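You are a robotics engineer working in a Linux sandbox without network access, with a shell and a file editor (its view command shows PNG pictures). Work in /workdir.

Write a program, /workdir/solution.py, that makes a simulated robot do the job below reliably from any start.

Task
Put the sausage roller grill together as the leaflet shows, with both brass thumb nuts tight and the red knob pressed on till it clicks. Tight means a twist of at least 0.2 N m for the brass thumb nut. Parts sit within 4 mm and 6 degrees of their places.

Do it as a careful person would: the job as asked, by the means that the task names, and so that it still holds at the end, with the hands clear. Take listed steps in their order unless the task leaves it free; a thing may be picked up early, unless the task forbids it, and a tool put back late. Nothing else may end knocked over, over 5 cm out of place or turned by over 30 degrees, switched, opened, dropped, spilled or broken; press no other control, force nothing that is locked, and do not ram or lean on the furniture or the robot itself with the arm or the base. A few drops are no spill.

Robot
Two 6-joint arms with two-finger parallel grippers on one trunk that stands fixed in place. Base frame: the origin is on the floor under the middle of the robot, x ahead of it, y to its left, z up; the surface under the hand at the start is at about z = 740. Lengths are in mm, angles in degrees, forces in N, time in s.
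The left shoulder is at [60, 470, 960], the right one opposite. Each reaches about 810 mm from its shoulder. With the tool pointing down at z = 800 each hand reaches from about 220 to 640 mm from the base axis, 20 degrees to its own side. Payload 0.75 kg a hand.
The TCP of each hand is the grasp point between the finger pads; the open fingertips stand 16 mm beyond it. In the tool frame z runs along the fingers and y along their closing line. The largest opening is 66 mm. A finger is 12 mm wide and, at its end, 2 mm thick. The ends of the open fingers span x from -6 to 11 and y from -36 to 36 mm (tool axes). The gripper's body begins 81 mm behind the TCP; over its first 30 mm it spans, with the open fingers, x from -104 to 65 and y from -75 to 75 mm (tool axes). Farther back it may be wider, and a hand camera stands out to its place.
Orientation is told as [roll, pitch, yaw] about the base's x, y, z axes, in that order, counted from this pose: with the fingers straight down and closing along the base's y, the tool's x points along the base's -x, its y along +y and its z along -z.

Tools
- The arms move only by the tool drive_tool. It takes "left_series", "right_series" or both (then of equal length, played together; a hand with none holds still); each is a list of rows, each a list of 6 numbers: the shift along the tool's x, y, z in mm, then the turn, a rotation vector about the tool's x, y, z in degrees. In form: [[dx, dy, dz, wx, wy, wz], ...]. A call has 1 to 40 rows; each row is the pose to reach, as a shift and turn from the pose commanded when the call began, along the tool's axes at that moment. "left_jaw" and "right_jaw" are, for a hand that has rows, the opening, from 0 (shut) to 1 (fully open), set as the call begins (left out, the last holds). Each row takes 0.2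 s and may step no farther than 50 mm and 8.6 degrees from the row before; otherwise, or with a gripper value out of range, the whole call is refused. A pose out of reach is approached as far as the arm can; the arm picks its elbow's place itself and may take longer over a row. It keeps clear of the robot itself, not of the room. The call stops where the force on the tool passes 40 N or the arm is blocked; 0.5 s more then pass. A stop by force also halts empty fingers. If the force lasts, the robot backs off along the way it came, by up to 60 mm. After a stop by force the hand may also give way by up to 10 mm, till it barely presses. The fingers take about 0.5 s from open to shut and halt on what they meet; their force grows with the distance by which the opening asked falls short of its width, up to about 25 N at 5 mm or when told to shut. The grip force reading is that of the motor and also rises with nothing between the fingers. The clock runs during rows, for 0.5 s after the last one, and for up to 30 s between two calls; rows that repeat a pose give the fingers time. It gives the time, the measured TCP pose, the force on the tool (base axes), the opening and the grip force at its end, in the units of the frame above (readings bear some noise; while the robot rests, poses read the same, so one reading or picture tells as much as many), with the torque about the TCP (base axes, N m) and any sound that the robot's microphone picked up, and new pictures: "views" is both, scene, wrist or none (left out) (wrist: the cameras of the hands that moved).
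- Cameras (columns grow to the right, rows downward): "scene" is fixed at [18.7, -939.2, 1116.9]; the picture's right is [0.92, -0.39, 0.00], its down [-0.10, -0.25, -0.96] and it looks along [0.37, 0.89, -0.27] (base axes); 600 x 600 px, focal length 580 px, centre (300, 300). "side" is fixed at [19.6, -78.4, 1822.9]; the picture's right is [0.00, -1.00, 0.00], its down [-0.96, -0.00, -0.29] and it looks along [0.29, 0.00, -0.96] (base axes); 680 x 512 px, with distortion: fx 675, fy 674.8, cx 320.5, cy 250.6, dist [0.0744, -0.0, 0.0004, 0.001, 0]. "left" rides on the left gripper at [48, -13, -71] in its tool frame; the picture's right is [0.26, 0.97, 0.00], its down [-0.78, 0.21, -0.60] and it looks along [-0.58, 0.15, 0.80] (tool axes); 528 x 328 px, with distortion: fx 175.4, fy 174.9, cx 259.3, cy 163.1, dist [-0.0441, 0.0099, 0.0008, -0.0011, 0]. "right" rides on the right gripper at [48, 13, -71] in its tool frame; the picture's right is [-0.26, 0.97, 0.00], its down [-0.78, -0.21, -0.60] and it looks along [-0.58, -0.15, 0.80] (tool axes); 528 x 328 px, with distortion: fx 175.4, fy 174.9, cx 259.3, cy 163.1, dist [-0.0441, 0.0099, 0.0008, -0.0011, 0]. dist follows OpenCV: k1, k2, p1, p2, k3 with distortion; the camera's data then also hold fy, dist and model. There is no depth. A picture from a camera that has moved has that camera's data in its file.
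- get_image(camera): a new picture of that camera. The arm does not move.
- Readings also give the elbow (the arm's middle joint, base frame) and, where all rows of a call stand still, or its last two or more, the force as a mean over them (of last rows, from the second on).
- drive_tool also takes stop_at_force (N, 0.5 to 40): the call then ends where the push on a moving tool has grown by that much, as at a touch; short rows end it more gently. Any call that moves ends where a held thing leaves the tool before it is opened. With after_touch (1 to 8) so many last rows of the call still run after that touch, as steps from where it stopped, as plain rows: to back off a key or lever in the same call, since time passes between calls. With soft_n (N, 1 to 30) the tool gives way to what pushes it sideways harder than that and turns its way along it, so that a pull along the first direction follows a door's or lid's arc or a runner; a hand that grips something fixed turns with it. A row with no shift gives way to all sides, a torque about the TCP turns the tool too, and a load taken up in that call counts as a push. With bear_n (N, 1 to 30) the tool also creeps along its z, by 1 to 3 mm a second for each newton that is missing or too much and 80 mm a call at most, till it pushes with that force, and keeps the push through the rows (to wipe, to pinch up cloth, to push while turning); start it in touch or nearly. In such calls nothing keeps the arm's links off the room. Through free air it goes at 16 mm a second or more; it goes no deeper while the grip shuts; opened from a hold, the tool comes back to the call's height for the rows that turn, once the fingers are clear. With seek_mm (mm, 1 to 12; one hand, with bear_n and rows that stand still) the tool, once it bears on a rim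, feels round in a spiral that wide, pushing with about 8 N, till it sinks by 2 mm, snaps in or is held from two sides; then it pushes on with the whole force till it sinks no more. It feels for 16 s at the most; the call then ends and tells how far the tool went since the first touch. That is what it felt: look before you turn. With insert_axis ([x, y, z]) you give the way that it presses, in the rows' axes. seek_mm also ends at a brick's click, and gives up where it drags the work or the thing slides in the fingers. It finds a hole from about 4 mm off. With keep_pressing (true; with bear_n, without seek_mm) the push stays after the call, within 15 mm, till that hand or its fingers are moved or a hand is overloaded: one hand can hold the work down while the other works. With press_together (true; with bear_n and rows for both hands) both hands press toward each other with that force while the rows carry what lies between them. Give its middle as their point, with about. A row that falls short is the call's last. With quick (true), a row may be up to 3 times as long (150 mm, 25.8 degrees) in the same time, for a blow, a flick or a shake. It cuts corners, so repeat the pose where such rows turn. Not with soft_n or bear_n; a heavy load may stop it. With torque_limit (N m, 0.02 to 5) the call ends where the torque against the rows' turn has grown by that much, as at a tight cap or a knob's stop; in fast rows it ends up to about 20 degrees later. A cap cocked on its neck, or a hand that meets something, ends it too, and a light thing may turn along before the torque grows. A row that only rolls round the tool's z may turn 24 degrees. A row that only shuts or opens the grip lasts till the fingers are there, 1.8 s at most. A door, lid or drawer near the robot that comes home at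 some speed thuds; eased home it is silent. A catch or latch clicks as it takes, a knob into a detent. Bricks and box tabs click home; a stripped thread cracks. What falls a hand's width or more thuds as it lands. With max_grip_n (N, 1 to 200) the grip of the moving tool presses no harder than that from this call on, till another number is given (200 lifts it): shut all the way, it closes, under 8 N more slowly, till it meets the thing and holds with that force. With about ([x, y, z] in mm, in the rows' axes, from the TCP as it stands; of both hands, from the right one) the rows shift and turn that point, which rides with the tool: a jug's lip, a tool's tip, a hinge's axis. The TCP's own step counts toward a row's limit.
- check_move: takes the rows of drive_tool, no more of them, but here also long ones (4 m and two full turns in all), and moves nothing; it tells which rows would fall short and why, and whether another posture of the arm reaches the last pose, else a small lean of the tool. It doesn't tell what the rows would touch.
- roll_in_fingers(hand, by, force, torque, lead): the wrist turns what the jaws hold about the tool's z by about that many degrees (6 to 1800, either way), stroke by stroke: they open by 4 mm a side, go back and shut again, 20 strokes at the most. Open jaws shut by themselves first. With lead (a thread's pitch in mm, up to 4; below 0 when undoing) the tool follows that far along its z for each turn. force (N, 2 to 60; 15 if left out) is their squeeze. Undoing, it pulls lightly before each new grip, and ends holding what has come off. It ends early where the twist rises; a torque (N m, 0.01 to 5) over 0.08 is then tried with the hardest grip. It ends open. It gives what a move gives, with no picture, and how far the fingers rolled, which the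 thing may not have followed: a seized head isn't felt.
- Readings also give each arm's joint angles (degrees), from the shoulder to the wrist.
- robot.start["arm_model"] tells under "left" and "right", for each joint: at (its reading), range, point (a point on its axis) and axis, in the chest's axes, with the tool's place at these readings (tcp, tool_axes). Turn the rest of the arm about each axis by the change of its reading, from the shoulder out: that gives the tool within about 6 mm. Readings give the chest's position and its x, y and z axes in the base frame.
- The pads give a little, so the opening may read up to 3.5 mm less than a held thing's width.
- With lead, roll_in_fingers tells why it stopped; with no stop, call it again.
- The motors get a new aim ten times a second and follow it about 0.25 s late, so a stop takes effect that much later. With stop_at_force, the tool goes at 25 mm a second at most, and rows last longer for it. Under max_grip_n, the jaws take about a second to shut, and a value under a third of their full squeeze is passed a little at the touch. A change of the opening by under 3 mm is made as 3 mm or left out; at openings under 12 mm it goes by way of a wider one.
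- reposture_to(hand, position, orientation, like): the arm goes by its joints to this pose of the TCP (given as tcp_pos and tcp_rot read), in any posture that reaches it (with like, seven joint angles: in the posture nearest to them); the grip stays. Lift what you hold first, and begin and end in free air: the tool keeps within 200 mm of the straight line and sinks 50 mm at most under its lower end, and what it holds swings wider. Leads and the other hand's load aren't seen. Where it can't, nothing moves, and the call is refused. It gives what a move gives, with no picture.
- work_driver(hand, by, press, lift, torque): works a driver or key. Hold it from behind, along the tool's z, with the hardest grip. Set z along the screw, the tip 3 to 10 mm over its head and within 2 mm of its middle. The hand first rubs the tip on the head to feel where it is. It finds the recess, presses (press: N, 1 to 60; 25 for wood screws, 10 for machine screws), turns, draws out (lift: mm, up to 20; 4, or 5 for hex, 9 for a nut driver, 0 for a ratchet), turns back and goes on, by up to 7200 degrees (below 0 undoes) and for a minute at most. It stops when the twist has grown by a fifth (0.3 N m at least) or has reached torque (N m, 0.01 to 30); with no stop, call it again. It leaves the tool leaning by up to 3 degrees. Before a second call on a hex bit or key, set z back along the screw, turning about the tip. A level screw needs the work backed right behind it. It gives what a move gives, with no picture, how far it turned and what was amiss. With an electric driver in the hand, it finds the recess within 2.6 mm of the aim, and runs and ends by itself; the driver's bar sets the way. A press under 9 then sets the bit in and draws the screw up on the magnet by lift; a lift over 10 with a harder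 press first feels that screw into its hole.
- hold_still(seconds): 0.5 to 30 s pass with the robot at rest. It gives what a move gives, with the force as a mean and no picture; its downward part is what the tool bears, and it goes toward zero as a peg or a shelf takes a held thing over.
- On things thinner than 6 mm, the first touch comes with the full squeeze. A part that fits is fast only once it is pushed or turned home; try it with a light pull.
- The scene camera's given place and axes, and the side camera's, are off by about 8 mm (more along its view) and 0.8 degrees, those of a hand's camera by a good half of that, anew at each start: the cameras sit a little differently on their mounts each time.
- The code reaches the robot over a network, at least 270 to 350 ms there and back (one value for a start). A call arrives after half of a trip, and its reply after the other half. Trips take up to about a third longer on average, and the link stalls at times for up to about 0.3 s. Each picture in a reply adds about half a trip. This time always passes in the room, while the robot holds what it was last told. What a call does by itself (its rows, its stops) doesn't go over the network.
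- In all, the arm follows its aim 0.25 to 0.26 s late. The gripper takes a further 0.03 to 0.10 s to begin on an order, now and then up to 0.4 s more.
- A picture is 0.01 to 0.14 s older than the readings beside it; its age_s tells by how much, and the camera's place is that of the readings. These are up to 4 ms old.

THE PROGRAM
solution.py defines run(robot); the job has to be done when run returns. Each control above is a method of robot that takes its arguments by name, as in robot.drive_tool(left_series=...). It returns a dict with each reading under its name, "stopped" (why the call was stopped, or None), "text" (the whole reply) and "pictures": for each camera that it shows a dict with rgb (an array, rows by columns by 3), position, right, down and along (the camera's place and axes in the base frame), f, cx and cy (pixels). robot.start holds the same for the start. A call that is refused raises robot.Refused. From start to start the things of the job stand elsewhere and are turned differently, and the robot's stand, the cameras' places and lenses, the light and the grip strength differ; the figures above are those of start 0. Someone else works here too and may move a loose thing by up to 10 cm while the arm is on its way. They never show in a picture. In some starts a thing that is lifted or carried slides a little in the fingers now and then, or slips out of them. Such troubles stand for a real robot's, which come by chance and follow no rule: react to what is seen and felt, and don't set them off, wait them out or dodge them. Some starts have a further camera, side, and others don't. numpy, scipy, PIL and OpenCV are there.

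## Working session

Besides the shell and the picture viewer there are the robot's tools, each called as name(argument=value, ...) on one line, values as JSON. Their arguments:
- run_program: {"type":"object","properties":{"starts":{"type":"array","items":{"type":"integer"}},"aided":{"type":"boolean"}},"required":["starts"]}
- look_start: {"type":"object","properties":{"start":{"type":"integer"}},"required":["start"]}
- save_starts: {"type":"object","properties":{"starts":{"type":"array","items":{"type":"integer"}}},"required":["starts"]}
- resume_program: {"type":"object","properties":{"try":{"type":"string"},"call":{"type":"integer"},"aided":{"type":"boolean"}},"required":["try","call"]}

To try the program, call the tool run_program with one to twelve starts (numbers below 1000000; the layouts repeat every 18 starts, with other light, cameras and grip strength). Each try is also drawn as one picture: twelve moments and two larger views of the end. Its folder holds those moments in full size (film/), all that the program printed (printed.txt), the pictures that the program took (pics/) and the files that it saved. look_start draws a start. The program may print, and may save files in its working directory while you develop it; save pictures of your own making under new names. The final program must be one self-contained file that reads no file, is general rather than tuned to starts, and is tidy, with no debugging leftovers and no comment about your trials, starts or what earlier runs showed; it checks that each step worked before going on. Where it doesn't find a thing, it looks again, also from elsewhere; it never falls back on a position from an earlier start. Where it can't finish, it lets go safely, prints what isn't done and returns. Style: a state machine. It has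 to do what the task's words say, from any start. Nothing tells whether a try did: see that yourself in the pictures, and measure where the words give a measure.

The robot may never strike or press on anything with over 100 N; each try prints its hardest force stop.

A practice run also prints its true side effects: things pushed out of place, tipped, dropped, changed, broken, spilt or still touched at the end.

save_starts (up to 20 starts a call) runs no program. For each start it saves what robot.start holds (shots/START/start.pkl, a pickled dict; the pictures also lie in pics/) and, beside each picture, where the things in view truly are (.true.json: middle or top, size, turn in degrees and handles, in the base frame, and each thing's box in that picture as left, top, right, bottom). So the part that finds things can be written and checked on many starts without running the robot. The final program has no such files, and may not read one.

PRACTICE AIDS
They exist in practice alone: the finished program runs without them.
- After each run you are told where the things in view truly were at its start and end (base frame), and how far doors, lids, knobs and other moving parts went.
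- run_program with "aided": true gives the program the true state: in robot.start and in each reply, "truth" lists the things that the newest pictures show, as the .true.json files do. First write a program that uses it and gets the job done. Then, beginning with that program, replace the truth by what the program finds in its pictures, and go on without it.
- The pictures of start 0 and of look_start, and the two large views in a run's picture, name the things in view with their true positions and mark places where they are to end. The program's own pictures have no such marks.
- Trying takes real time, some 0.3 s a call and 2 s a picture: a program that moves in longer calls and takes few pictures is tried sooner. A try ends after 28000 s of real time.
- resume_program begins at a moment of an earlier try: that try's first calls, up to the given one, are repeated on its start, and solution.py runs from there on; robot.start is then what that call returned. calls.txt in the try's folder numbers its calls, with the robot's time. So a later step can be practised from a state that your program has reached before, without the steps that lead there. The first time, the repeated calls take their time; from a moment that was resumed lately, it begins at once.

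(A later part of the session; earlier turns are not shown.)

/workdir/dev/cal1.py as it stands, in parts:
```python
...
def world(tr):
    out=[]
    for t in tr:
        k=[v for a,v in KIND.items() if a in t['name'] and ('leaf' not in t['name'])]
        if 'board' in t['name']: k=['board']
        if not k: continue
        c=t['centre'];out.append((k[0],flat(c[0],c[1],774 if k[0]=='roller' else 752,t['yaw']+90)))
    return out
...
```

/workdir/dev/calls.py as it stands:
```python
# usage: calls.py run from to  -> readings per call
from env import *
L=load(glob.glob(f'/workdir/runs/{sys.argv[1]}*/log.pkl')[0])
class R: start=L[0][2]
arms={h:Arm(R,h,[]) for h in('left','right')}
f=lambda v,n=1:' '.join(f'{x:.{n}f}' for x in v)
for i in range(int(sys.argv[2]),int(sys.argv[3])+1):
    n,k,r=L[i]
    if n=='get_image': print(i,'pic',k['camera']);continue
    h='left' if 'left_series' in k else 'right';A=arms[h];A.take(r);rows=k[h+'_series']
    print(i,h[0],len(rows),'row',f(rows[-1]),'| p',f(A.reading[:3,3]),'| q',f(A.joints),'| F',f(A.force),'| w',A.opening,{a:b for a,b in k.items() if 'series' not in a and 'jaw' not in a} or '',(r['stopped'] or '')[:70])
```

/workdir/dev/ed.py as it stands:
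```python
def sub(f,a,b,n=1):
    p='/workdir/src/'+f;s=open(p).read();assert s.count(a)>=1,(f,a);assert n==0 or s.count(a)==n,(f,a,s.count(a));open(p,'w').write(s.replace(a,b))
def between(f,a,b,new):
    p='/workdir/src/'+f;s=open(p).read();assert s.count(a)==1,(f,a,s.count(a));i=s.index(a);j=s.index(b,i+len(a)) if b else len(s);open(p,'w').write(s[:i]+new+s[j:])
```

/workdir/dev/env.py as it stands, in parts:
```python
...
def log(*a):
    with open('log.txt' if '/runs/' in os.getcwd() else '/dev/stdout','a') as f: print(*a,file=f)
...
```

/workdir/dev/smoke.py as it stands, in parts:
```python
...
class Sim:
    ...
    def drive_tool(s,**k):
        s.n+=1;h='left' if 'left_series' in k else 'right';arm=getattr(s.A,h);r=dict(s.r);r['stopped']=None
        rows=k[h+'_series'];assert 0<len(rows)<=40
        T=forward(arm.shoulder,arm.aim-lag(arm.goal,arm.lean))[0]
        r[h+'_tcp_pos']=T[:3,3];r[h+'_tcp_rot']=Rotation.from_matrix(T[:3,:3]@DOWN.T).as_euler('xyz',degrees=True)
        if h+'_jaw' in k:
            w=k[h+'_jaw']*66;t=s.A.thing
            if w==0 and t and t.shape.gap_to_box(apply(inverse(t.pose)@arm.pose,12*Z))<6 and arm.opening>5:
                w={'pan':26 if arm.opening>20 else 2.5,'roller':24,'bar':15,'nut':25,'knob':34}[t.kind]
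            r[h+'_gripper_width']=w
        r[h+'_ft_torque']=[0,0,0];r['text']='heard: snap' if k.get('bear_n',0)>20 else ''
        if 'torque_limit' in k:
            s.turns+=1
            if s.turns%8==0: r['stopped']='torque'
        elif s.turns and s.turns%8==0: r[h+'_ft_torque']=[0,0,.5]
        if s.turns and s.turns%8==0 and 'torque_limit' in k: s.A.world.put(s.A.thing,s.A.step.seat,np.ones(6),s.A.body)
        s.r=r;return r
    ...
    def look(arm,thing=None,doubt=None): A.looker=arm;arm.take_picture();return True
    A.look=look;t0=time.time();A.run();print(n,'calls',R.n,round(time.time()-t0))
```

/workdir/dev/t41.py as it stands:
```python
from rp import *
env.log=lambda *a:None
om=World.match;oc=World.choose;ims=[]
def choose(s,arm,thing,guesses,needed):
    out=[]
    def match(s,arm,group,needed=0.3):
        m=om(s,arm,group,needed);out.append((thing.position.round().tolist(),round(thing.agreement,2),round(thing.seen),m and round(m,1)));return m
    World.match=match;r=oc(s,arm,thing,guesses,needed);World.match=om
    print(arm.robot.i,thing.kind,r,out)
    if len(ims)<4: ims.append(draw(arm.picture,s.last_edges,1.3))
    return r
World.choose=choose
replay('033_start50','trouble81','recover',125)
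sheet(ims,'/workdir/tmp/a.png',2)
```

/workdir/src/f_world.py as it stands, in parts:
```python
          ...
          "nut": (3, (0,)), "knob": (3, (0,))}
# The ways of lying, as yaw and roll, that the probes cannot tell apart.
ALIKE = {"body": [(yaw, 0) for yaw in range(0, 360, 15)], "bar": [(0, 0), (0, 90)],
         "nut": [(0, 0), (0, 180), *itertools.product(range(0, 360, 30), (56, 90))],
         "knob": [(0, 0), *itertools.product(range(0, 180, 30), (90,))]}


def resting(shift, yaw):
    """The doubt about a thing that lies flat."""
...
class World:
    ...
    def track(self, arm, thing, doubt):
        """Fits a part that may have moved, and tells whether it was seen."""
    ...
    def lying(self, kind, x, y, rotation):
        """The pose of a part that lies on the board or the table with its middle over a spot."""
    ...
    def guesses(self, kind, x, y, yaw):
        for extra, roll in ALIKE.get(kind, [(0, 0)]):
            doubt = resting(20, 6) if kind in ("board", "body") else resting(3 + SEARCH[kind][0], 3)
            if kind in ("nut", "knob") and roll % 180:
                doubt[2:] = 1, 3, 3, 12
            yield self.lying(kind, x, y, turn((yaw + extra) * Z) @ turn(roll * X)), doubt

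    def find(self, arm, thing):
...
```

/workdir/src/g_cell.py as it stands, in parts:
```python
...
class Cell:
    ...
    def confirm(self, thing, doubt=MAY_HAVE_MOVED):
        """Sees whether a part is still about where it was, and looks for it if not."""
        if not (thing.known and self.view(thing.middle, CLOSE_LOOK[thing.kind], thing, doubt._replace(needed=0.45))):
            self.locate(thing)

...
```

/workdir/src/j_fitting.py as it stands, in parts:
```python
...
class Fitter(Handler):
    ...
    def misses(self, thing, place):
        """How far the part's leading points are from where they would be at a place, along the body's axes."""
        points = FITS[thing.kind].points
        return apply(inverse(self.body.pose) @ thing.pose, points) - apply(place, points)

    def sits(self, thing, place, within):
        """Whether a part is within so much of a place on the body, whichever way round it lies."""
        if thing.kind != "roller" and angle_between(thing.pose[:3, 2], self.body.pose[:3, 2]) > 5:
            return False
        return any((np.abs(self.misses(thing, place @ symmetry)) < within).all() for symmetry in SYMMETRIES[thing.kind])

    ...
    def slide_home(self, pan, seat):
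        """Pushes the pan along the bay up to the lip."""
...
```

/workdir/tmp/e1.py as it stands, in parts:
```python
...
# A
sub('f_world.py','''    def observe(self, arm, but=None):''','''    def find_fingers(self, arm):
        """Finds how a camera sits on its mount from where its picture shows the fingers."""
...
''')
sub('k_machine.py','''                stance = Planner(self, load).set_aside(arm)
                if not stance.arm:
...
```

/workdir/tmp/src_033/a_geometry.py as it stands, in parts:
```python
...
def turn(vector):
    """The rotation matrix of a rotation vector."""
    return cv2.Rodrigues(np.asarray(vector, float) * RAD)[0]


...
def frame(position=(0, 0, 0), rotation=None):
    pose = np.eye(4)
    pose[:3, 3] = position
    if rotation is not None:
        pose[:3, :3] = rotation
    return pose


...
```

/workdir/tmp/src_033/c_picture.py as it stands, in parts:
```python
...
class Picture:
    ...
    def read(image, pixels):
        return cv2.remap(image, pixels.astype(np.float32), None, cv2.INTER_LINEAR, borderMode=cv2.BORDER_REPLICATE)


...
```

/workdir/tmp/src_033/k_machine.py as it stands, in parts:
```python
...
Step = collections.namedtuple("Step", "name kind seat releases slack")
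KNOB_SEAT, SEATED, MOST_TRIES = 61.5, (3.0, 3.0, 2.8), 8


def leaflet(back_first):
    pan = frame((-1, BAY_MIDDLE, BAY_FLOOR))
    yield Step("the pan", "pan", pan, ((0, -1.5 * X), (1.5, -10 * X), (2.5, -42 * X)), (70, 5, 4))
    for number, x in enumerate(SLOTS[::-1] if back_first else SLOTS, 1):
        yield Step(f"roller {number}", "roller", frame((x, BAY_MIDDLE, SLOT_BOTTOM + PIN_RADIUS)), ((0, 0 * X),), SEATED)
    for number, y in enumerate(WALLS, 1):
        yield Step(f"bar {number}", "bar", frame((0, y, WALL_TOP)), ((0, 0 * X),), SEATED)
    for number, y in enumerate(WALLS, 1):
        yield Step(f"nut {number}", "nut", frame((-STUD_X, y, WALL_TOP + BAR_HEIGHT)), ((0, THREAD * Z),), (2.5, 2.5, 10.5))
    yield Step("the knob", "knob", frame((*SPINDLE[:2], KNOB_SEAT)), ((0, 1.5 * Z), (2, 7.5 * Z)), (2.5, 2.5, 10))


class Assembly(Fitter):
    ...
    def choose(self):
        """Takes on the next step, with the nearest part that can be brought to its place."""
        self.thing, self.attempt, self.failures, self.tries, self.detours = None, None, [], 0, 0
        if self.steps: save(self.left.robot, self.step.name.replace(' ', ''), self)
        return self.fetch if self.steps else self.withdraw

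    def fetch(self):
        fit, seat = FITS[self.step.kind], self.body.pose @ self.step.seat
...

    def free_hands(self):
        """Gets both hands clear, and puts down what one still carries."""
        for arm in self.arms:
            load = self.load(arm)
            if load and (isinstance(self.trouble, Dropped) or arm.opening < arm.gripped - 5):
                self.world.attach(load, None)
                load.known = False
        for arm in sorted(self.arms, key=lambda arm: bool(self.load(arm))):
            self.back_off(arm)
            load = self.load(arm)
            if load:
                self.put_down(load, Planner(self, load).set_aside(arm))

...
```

View /workdir/tmp/a.png

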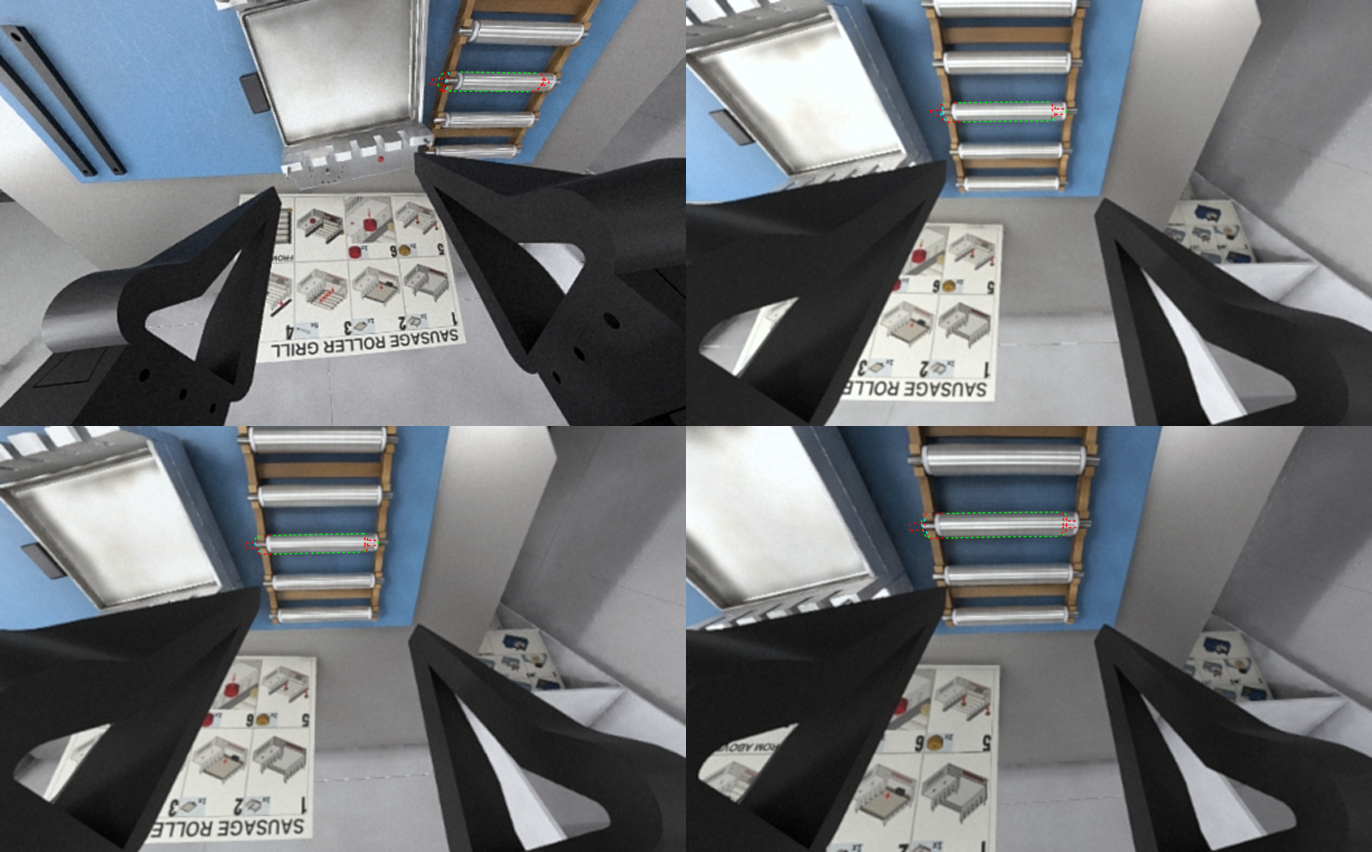

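```bash
cd /workdir; for f in runs/0[23]*/log.txt; do case $f in *033_start34*|*033_start20*|*034_start34*|*034_start21*) continue;; esac; grep -H -B400 -E "TROUBLE.*(left the tool|no longer in the fingers|shifted in)" $f | awk -v f=$f '/== /{s=$0}/gripped/{g=NR}/TROUBLE.*(left the tool|no longer in the fingers|shifted in)/{sub(/.*== /,"",s); sub(/.*TROUBLE/,""); print f, "|", s, "| lines since grip", NR-g, "|", substr($0,1,70)}'; done; echo; cat runs/03[134]*/printed.txt | grep Trouble | sed 's/row [0-9]*//' | sort | uniq -c | sort -rn | cut -c1-140; cd dev; python - <<'E'
from ed import *
sub('f_world.py','''        for extra, roll in ALIKE.get(kind, [(0, 0)]):
''','''        for (extra, roll), slide in itertools.product(ALIKE.get(kind, [(0, 0)]), SLIDES.get(kind, [0 * X])):
''')
sub('f_world.py','''            yield self.lying(kind, x, y, turn((yaw + extra) * Z) @ turn(roll * X)), doubt
''','''            rotation = turn((yaw + extra) * Z) @ turn(roll * X)
            yield self.lying(kind, *((x, y) + (rotation @ slide)[:2]), rotation), doubt
''')
sub('f_world.py','''# The ways of lying, as yaw and roll, that the probes cannot tell apart.
''','''# The ways of lying, as yaw and roll, and the slides along a long part, that the probes cannot tell apart.
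''')
sub('f_world.py','''(90,))]}

''','''(90,))]}
SLIDES = {"roller": np.outer((0, -9, 9, -18, 18), Y), "bar": np.outer((0, -9, 9), X)}

''')
E
export OMP_NUM_THREADS=1; python t41.py 2>&1 | cut -c1-250 | head -4
```

```text
runs/026_start21/log.txt | fit roller 4 717.2 call 394 | lines since grip 11 |  in fit: the roller has shifted in the fingers
runs/026_start21/log.txt | recover roller 4 749.8 call 411 | lines since grip 23 |  in recover: stopped in row 9 (right hand): the held thing left the to
runs/026_start25/log.txt | fit nut 1 576.5 call 299 | lines since grip 7 |  in fit: stopped in row 4 (right hand): the held thing left the tool; 
runs/033_start50/log.txt | fetch roller 1 164.0 call 73 | lines since grip 2 |  in fetch: stopped in row 3 (left hand): the held thing left the tool;

     11 Trouble in fasten: stopped in  (right hand): the held thing left the tool; the commanded pose is now the measured one
      5 Trouble in fasten: stopped in  (right hand): the force on the tool passed its limit at 40 N (the readings are from after the stop); 
      3 Trouble in fetch: the bar has been moved
      2 Trouble in fit: the body has been moved
      2 Trouble in fasten: the nut is no longer between the fingers
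      2 Trouble in fasten: the fingers did not get to the nut
      1 Trouble in recover: the roller was not found
      1 Trouble in recover: stopped in  (left hand): the force on the tool passed its limit at 40 N (the readings are from after the stop); 
      1 Trouble in fit: the knob lies too badly in the fingers
      1 Trouble in fetch: the pan has been moved
      1 Trouble in fetch: the nut is no longer between the fingers
      1 Trouble in fetch: the nut has been moved
      1 Trouble in fetch: the knob is no longer between the fingers
      1 Trouble in fetch: the fingers did not get to the roller
      1 Trouble in fetch: stopped in  (left hand): the held thing left the tool; the commanded pose is now the measured one
      1 Trouble in check: the pan is not home
87 roller True [([463.0, 167.0, 773.0], np.float64(0.59), 54, np.float64(9.2)), ([464.0, 160.0, 773.0], np.float64(0.65), 56, np.float64(13.2)), ([464.0, 181.0, 774.0], np.float64(0.49), 54, None), ([463.0, 155.0, 774.0], np.float64(0.67), 53, np.flo
90 roller True [([464.0, 168.0, 774.0], np.float64(0.54), 58, None), ([464.0, 155.0, 773.0], np.float64(0.64), 57, np.float64(13.2)), ([464.0, 177.0, 774.0], np.float64(0.52), 58, None), ([464.0, 153.0, 773.0], np.float64(0.66), 57, np.float64(13.9))
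end 97 drive_tool
```

```bash
cd /workdir; grep -n -B12 -A25 "TROUBLE.*left the tool" runs/026_start25/log.txt | grep -v "ODD\|settle" | cut -c1-150 | head -50; cat runs/026_start25/printed.txt | cut -c1-150; cd dev; export OMP_NUM_THREADS=1; python calls.py 026_start25 294 302 | cut -c1-220;  python calls.py 033_start50 78 82 | cut -c1-220
```

```text
309-plan [('r', 0, [0.0, 0.0, 20.0]), ('r', 0, [0.0, 0.0, 20.0])]
311-      track nut 0 0.68/40 11.1 [ 0.2  0.1 -0.  -0.   0.  -0. ]
312-      track nut 1 0.68/41 11.7 [ 0.2  0.1 -0.   0.   0.  -0. ]
313-      track nut 0 0.72/45 14.3 [-0.1  0.1 -0.  -0.   0.   0. ]
314-  gripped nut 25.2 [-0.1  0.2 -0.6  0.   0.1 -0.3]
317-      track nut 0 0.72/52 16.1 [ 0.4 -0.1  0.4 -0.2  0.8 -0. ]
318-      track nut 1 0.71/51 15.8 [ 0.5 -0.1  0.5 -0.3  1.6  0. ]
319-== fit nut 1 576.5 call 299
320-stopped: stopped in row 4 (right hand): the held thing left the tool; the commanded pose is now the measured one
321:TROUBLE in fit: stopped in row 4 (right hand): the held thing left the tool; the commanded pose is now the measured one
322-checkpoint trouble301 call 301
323-== recover nut 1 585.6 call 301
324-      track body 0 0.79/104 121.2 [ 0.4  0.1 -0.  -0.  -0.  -0. ]
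325-      track body 1 0.80/101 121.7 [ 0.4  0.1 -0.  -0.  -0.   0. ]
326-    spotted nut [ 405. -326.  760.] 0.84/20
327-== fetch nut 1 599.4 call 310
328-plan [('r', 0, [0.0, 0.0, 20.0]), ('r', 0, [0.0, 0.0, 20.0])]
330-      track nut 0 0.69/38 11.2 [-0.   0.2 -0.  -0.   0.  -0. ]
331-      track nut 1 0.69/38 11.2 [-0.   0.2 -0.   0.   0.  -0. ]
332-      track nut 0 0.74/48 16.0 [-0.1  0.  -0.   0.   0.  -0. ]
333-  gripped nut 25.2 [-0.4  0.7  0.5  0.3 -0.2  0.4]
335-      track nut 0 0.76/50 17.6 [ 0.  -0.1  0.5 -0.2  0.9  0. ]
336-      track nut 1 0.77/48 17.6 [ 0.1 -0.1  0.7 -0.2  1.8  0. ]
337-== fit nut 1 614.4 call 320
338-      track nut 0 0.70/50 14.9 [-0.1 -0.   0.2 -0.1  0.2  0. ]
339-      track nut 1 0.71/48 14.7 [-0.1 -0.   0.3 -0.1  0.6  0. ]
340-      track nut 0 0.74/48 16.1 [-0.1 -0.   0.1 -0.1  0.1  0. ]
341-      track nut 1 0.74/48 16.4 [-0.  -0.   0.1 -0.1  0.3  0. ]
342-  steer [[-0.2, 0.3, 1.7]] 0.66/186
343-      track nut 0 0.71/48 14.7 [-0.  -0.   0.1 -0.   0.1  0. ]
344-      track nut 1 0.71/48 14.7 [-0.  -0.   0.2 -0.   0.2  0. ]
345-  lowered [[-0.8, -0.2, -5.7]] [1.2 2.  2. ]
346-      track nut 0 0.65/38 9.2 [-0.1 -0.  -0.7  0.  -0.1 -0. ]
Done: the pan
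Done: roller 1
Done: roller 2
Done: roller 3
Done: roller 4
Done: roller 5
Done: bar 1
Done: bar 2
Trouble in fit: stopped in row 4 (right hand): the held thing left the tool; the commanded pose is now the measured one
Done: nut 1
Trouble in fasten: the fingers did not get to the nut
Trouble in fasten: stopped in row 2 (left hand): the force on the tool passed its limit at 40 N (the readings are from after the stop); the commanded 
Done: nut 2
Done: the knob
The grill is put together.
294 pic right
295 r 4 row -7.0 3.7 13.1 -0.1 -0.6 0.7 | p 398.8 -338.2 770.3 | q 21.6 36.7 15.0 -0.9 39.7 4.6 | F -6.6 -2.6 2.5 | w 39.8  
296 r 2 row -1.9 0.1 -0.4 -0.0 -0.2 0.0 | p 400.5 -337.5 770.1 | q 21.6 36.9 14.6 -0.9 39.8 4.7 | F -6.2 -2.6 1.9 | w 39.8  
297 r 4 row 0.0 0.0 0.0 0.0 0.0 0.0 | p 400.8 -337.3 770.2 | q 21.6 37.0 14.6 -0.9 39.8 4.8 | F -3.0 -1.8 1.3 | w 25.2  
298 r 3 row -2.5 0.1 -38.8 -0.2 -1.1 -0.2 | p 399.7 -337.7 799.3 | q 21.7 32.5 14.5 -1.0 44.3 4.6 | F -0.9 -0.6 -6.6 | w 25.2  
299 pic right
300 l 27 row -65.5 -368.9 -164.5 41.0 -3.4 -161.4 | p 335.8 420.5 1037.8 | q -10.6 -4.4 9.7 0.6 83.2 3.8 | F 5.9 -1.1 2.3 | w 23.9  
301 r 12 row -92.6 199.2 -117.7 -0.1 0.8 -30.5 | p 401.0 -332.8 928.9 | q 22.4 18.7 5.2 -0.9 67.4 4.7 | F -1.3 -0.4 -1.0 | w 0.0  stopped in row 4 (right hand): the held thing left the tool; the comma
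302 l 3 row 0.0 0.0 0.0 0.0 0.0 0.0 | p 335.1 420.5 1037.0 | q -10.6 -4.4 9.8 0.6 83.3 3.4 | F -0.7 0.5 0.0 | w 31.7  
78 l 3 row 2.4 4.5 14.2 -0.1 -0.0 0.0 | p 460.5 163.9 781.1 | q -34.6 51.5 -16.5 -9.1 50.0 62.7 | F -6.3 4.4 3.0 | w 39.2  
79 l 2 row -7.3 3.2 -13.8 -1.4 -0.9 0.1 | p 461.4 162.5 781.3 | q -34.6 51.5 -16.5 -9.4 49.6 63.1 | F 1.2 0.2 -4.1 | w 39.2  
80 l 4 row 0.0 0.0 0.0 0.0 0.0 0.0 | p 461.6 162.0 782.1 | q -34.7 51.4 -16.5 -9.1 49.6 62.9 | F 4.2 -3.1 -0.2 | w 24.0  
81 l 3 row -4.0 0.7 -29.7 0.0 0.3 0.0 | p 459.4 162.8 810.6 | q -34.8 48.1 -16.6 -8.8 53.2 62.4 | F 1.5 -0.8 -0.8 | w 0.0  stopped in row 3 (left hand): the held thing left the tool; the comman
82 l 3 row 2.6 1.7 -45.2 -0.1 0.1 -0.3 | p 458.0 174.0 843.4 | q -33.8 44.4 -17.2 -8.2 58.9 62.1 | F 0.0 -1.0 -5.6 | w 0.0  
```

```bash
cd /workdir/dev; export OMP_NUM_THREADS=1; python - <<'E'
from ed import *
sub('k_machine.py','''        return self.fetch if self.steps else self.withdraw

    def fetch''','''        return self.fetch if self.steps else self.inspect

    def fetch''')
sub('k_machine.py','''    def free_hands(self):''','''    def inspect(self):
        """Nothing holds the pan, so at the end it is seen to once more."""
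        (pan,) = self.world.all("pan")
        self.confirm(self.body)
        if self.world.track(self.looker, pan, LIKELY_SEATED) and not self.sits(pan, PAN_SEAT, SEATED):
            self.slide_home(pan, PAN_SEAT)
        log('  inspected', self.misses(pan, PAN_SEAT).round(1).tolist())
        return self.withdraw

    def free_hands(self):''')
sub('k_machine.py','''    pan = frame((-1, BAY_MIDDLE, BAY_FLOOR))
    yield Step("the pan", "pan", pan, ''','''    yield Step("the pan", "pan", PAN_SEAT, ''')
sub('k_machine.py','''KNOB_SEAT, SEATED, MOST_TRIES = 61.5, (3.0, 3.0, 2.8), 8
''','''PAN_SEAT, KNOB_SEAT = frame((-1, BAY_MIDDLE, BAY_FLOOR)), frame((*SPINDLE[:2], 61.5))
SEATED, MOST_TRIES = (3.0, 3.0, 2.8), 8
''')
sub('k_machine.py','frame((*SPINDLE[:2], KNOB_SEAT))','KNOB_SEAT')
s=open('smoke.py').read()
s=s.replace("""r['text']='heard: snap' if k.get('bear_n',0)>20 else ''""","""r['text']='heard: snap' if len(rows)==13 else ''""")
s=s.replace("if s.turns%8==0: r['stopped']='torque'","if s.turns%8 in (0,6,7): r['stopped']='torque'").replace("elif s.turns and s.turns%8==0:","elif s.turns and s.turns%8 in (0,6,7):").replace("if s.turns and s.turns%8==0 and","if s.turns and s.turns%8 in (0,5,6,7) and")
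s=s.replace("A.look=look;","A.look=look;A.world.track=lambda *a:True;")
open('smoke.py','w').write(s)
E
grep -n KNOB_SEAT ../src/*; (python smoke.py 10 -v | grep -v "settle\|^  at\|steer\|lowered\|down" | tail -42 | cut -c1-150); cd ..; sh stub.sh; rm -rf tmp/src_035; cp -r src tmp/src_035
```

```text
../src/k_machine.py:8:PAN_SEAT, KNOB_SEAT = frame((-1, BAY_MIDDLE, BAY_FLOOR)), frame((*SPINDLE[:2], 61.5))
../src/k_machine.py:20:    yield Step("the knob", "knob", KNOB_SEAT, ((0, 1.5 * Z), (2, 7.5 * Z)), (2.5, 2.5, 10))
stopped: torque
  stroke h 1.2 0.00 w 25 to -137 [ 0.   0.  -0.1] [ 0.6 -0.2 -0.7] [0 0 0] True False
    forced -161 [-0.  0. -0.  0.  0.  0.] [ 0.6 -0.2 -0.7] [0.  0.  0.5] 25
== check nut 2 0.0 call 635
  checked [0. 0. 1.]
== choose the knob 0.0 call 635
== fetch the knob 0.0 call 635
plan [('r', 5, [0.0, 0.0, 23.0]), ('r', 5, [0.0, 0.0, 23.0])]
  gripped knob 34 [-0.  0. -0.  0.  0.  0.]
== fetch the knob 0.0 call 649
plan [('l', 45, [-6.0, 0.0, 23.0]), ('l', 45, [-6.0, 0.0, 23.0])]
  gripped knob 34 [-0.  0. -0. -0.  0.  0.]
== fit the knob 0.0 call 658
  aside 1 0.00/0
  aside -1 0.00/0
  released True [[0.0, 0.0, 0.0]]
== fasten the knob 0.0 call 672
poke left 42.0 [-10.71   4.    36.39]
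HEARD ['snap']
    push [ -0.  -0. -16.] [ 0.   2.5  1.8 -0.2  3.6  0.2] q [ 0.   2.5  1.8 -0.2  3.6  0.2] [ 0.5  0.3 -0.1]
    let off [ 0.  0.  0. -0. -0. -0.] [ 0.5  0.3 -0.1]
  pressed [-17.1  15.5 -50.4   5.2   5.8   0.1] ['snap']
== check the knob 0.0 call 679
  checked [0.  0.  1.5]
== choose [] 0.0 call 679
== inspect [] 0.0 call 679
  inspected [[0.0, 0.0, 0.0], [-0.0, 0.0, 0.0], [-0.0, 0.0, 0.0], [0.0, 0.0, 0.0]]
== withdraw [] 0.0 call 682
== report [] 0.0 call 683
Done: the pan
Done: roller 1
Done: roller 2
Done: roller 3
Done: roller 4
Done: roller 5
Done: bar 1
Done: bar 2
Done: nut 1
Done: nut 2
Done: the knob
The grill is put together.
10 calls 683 53
```

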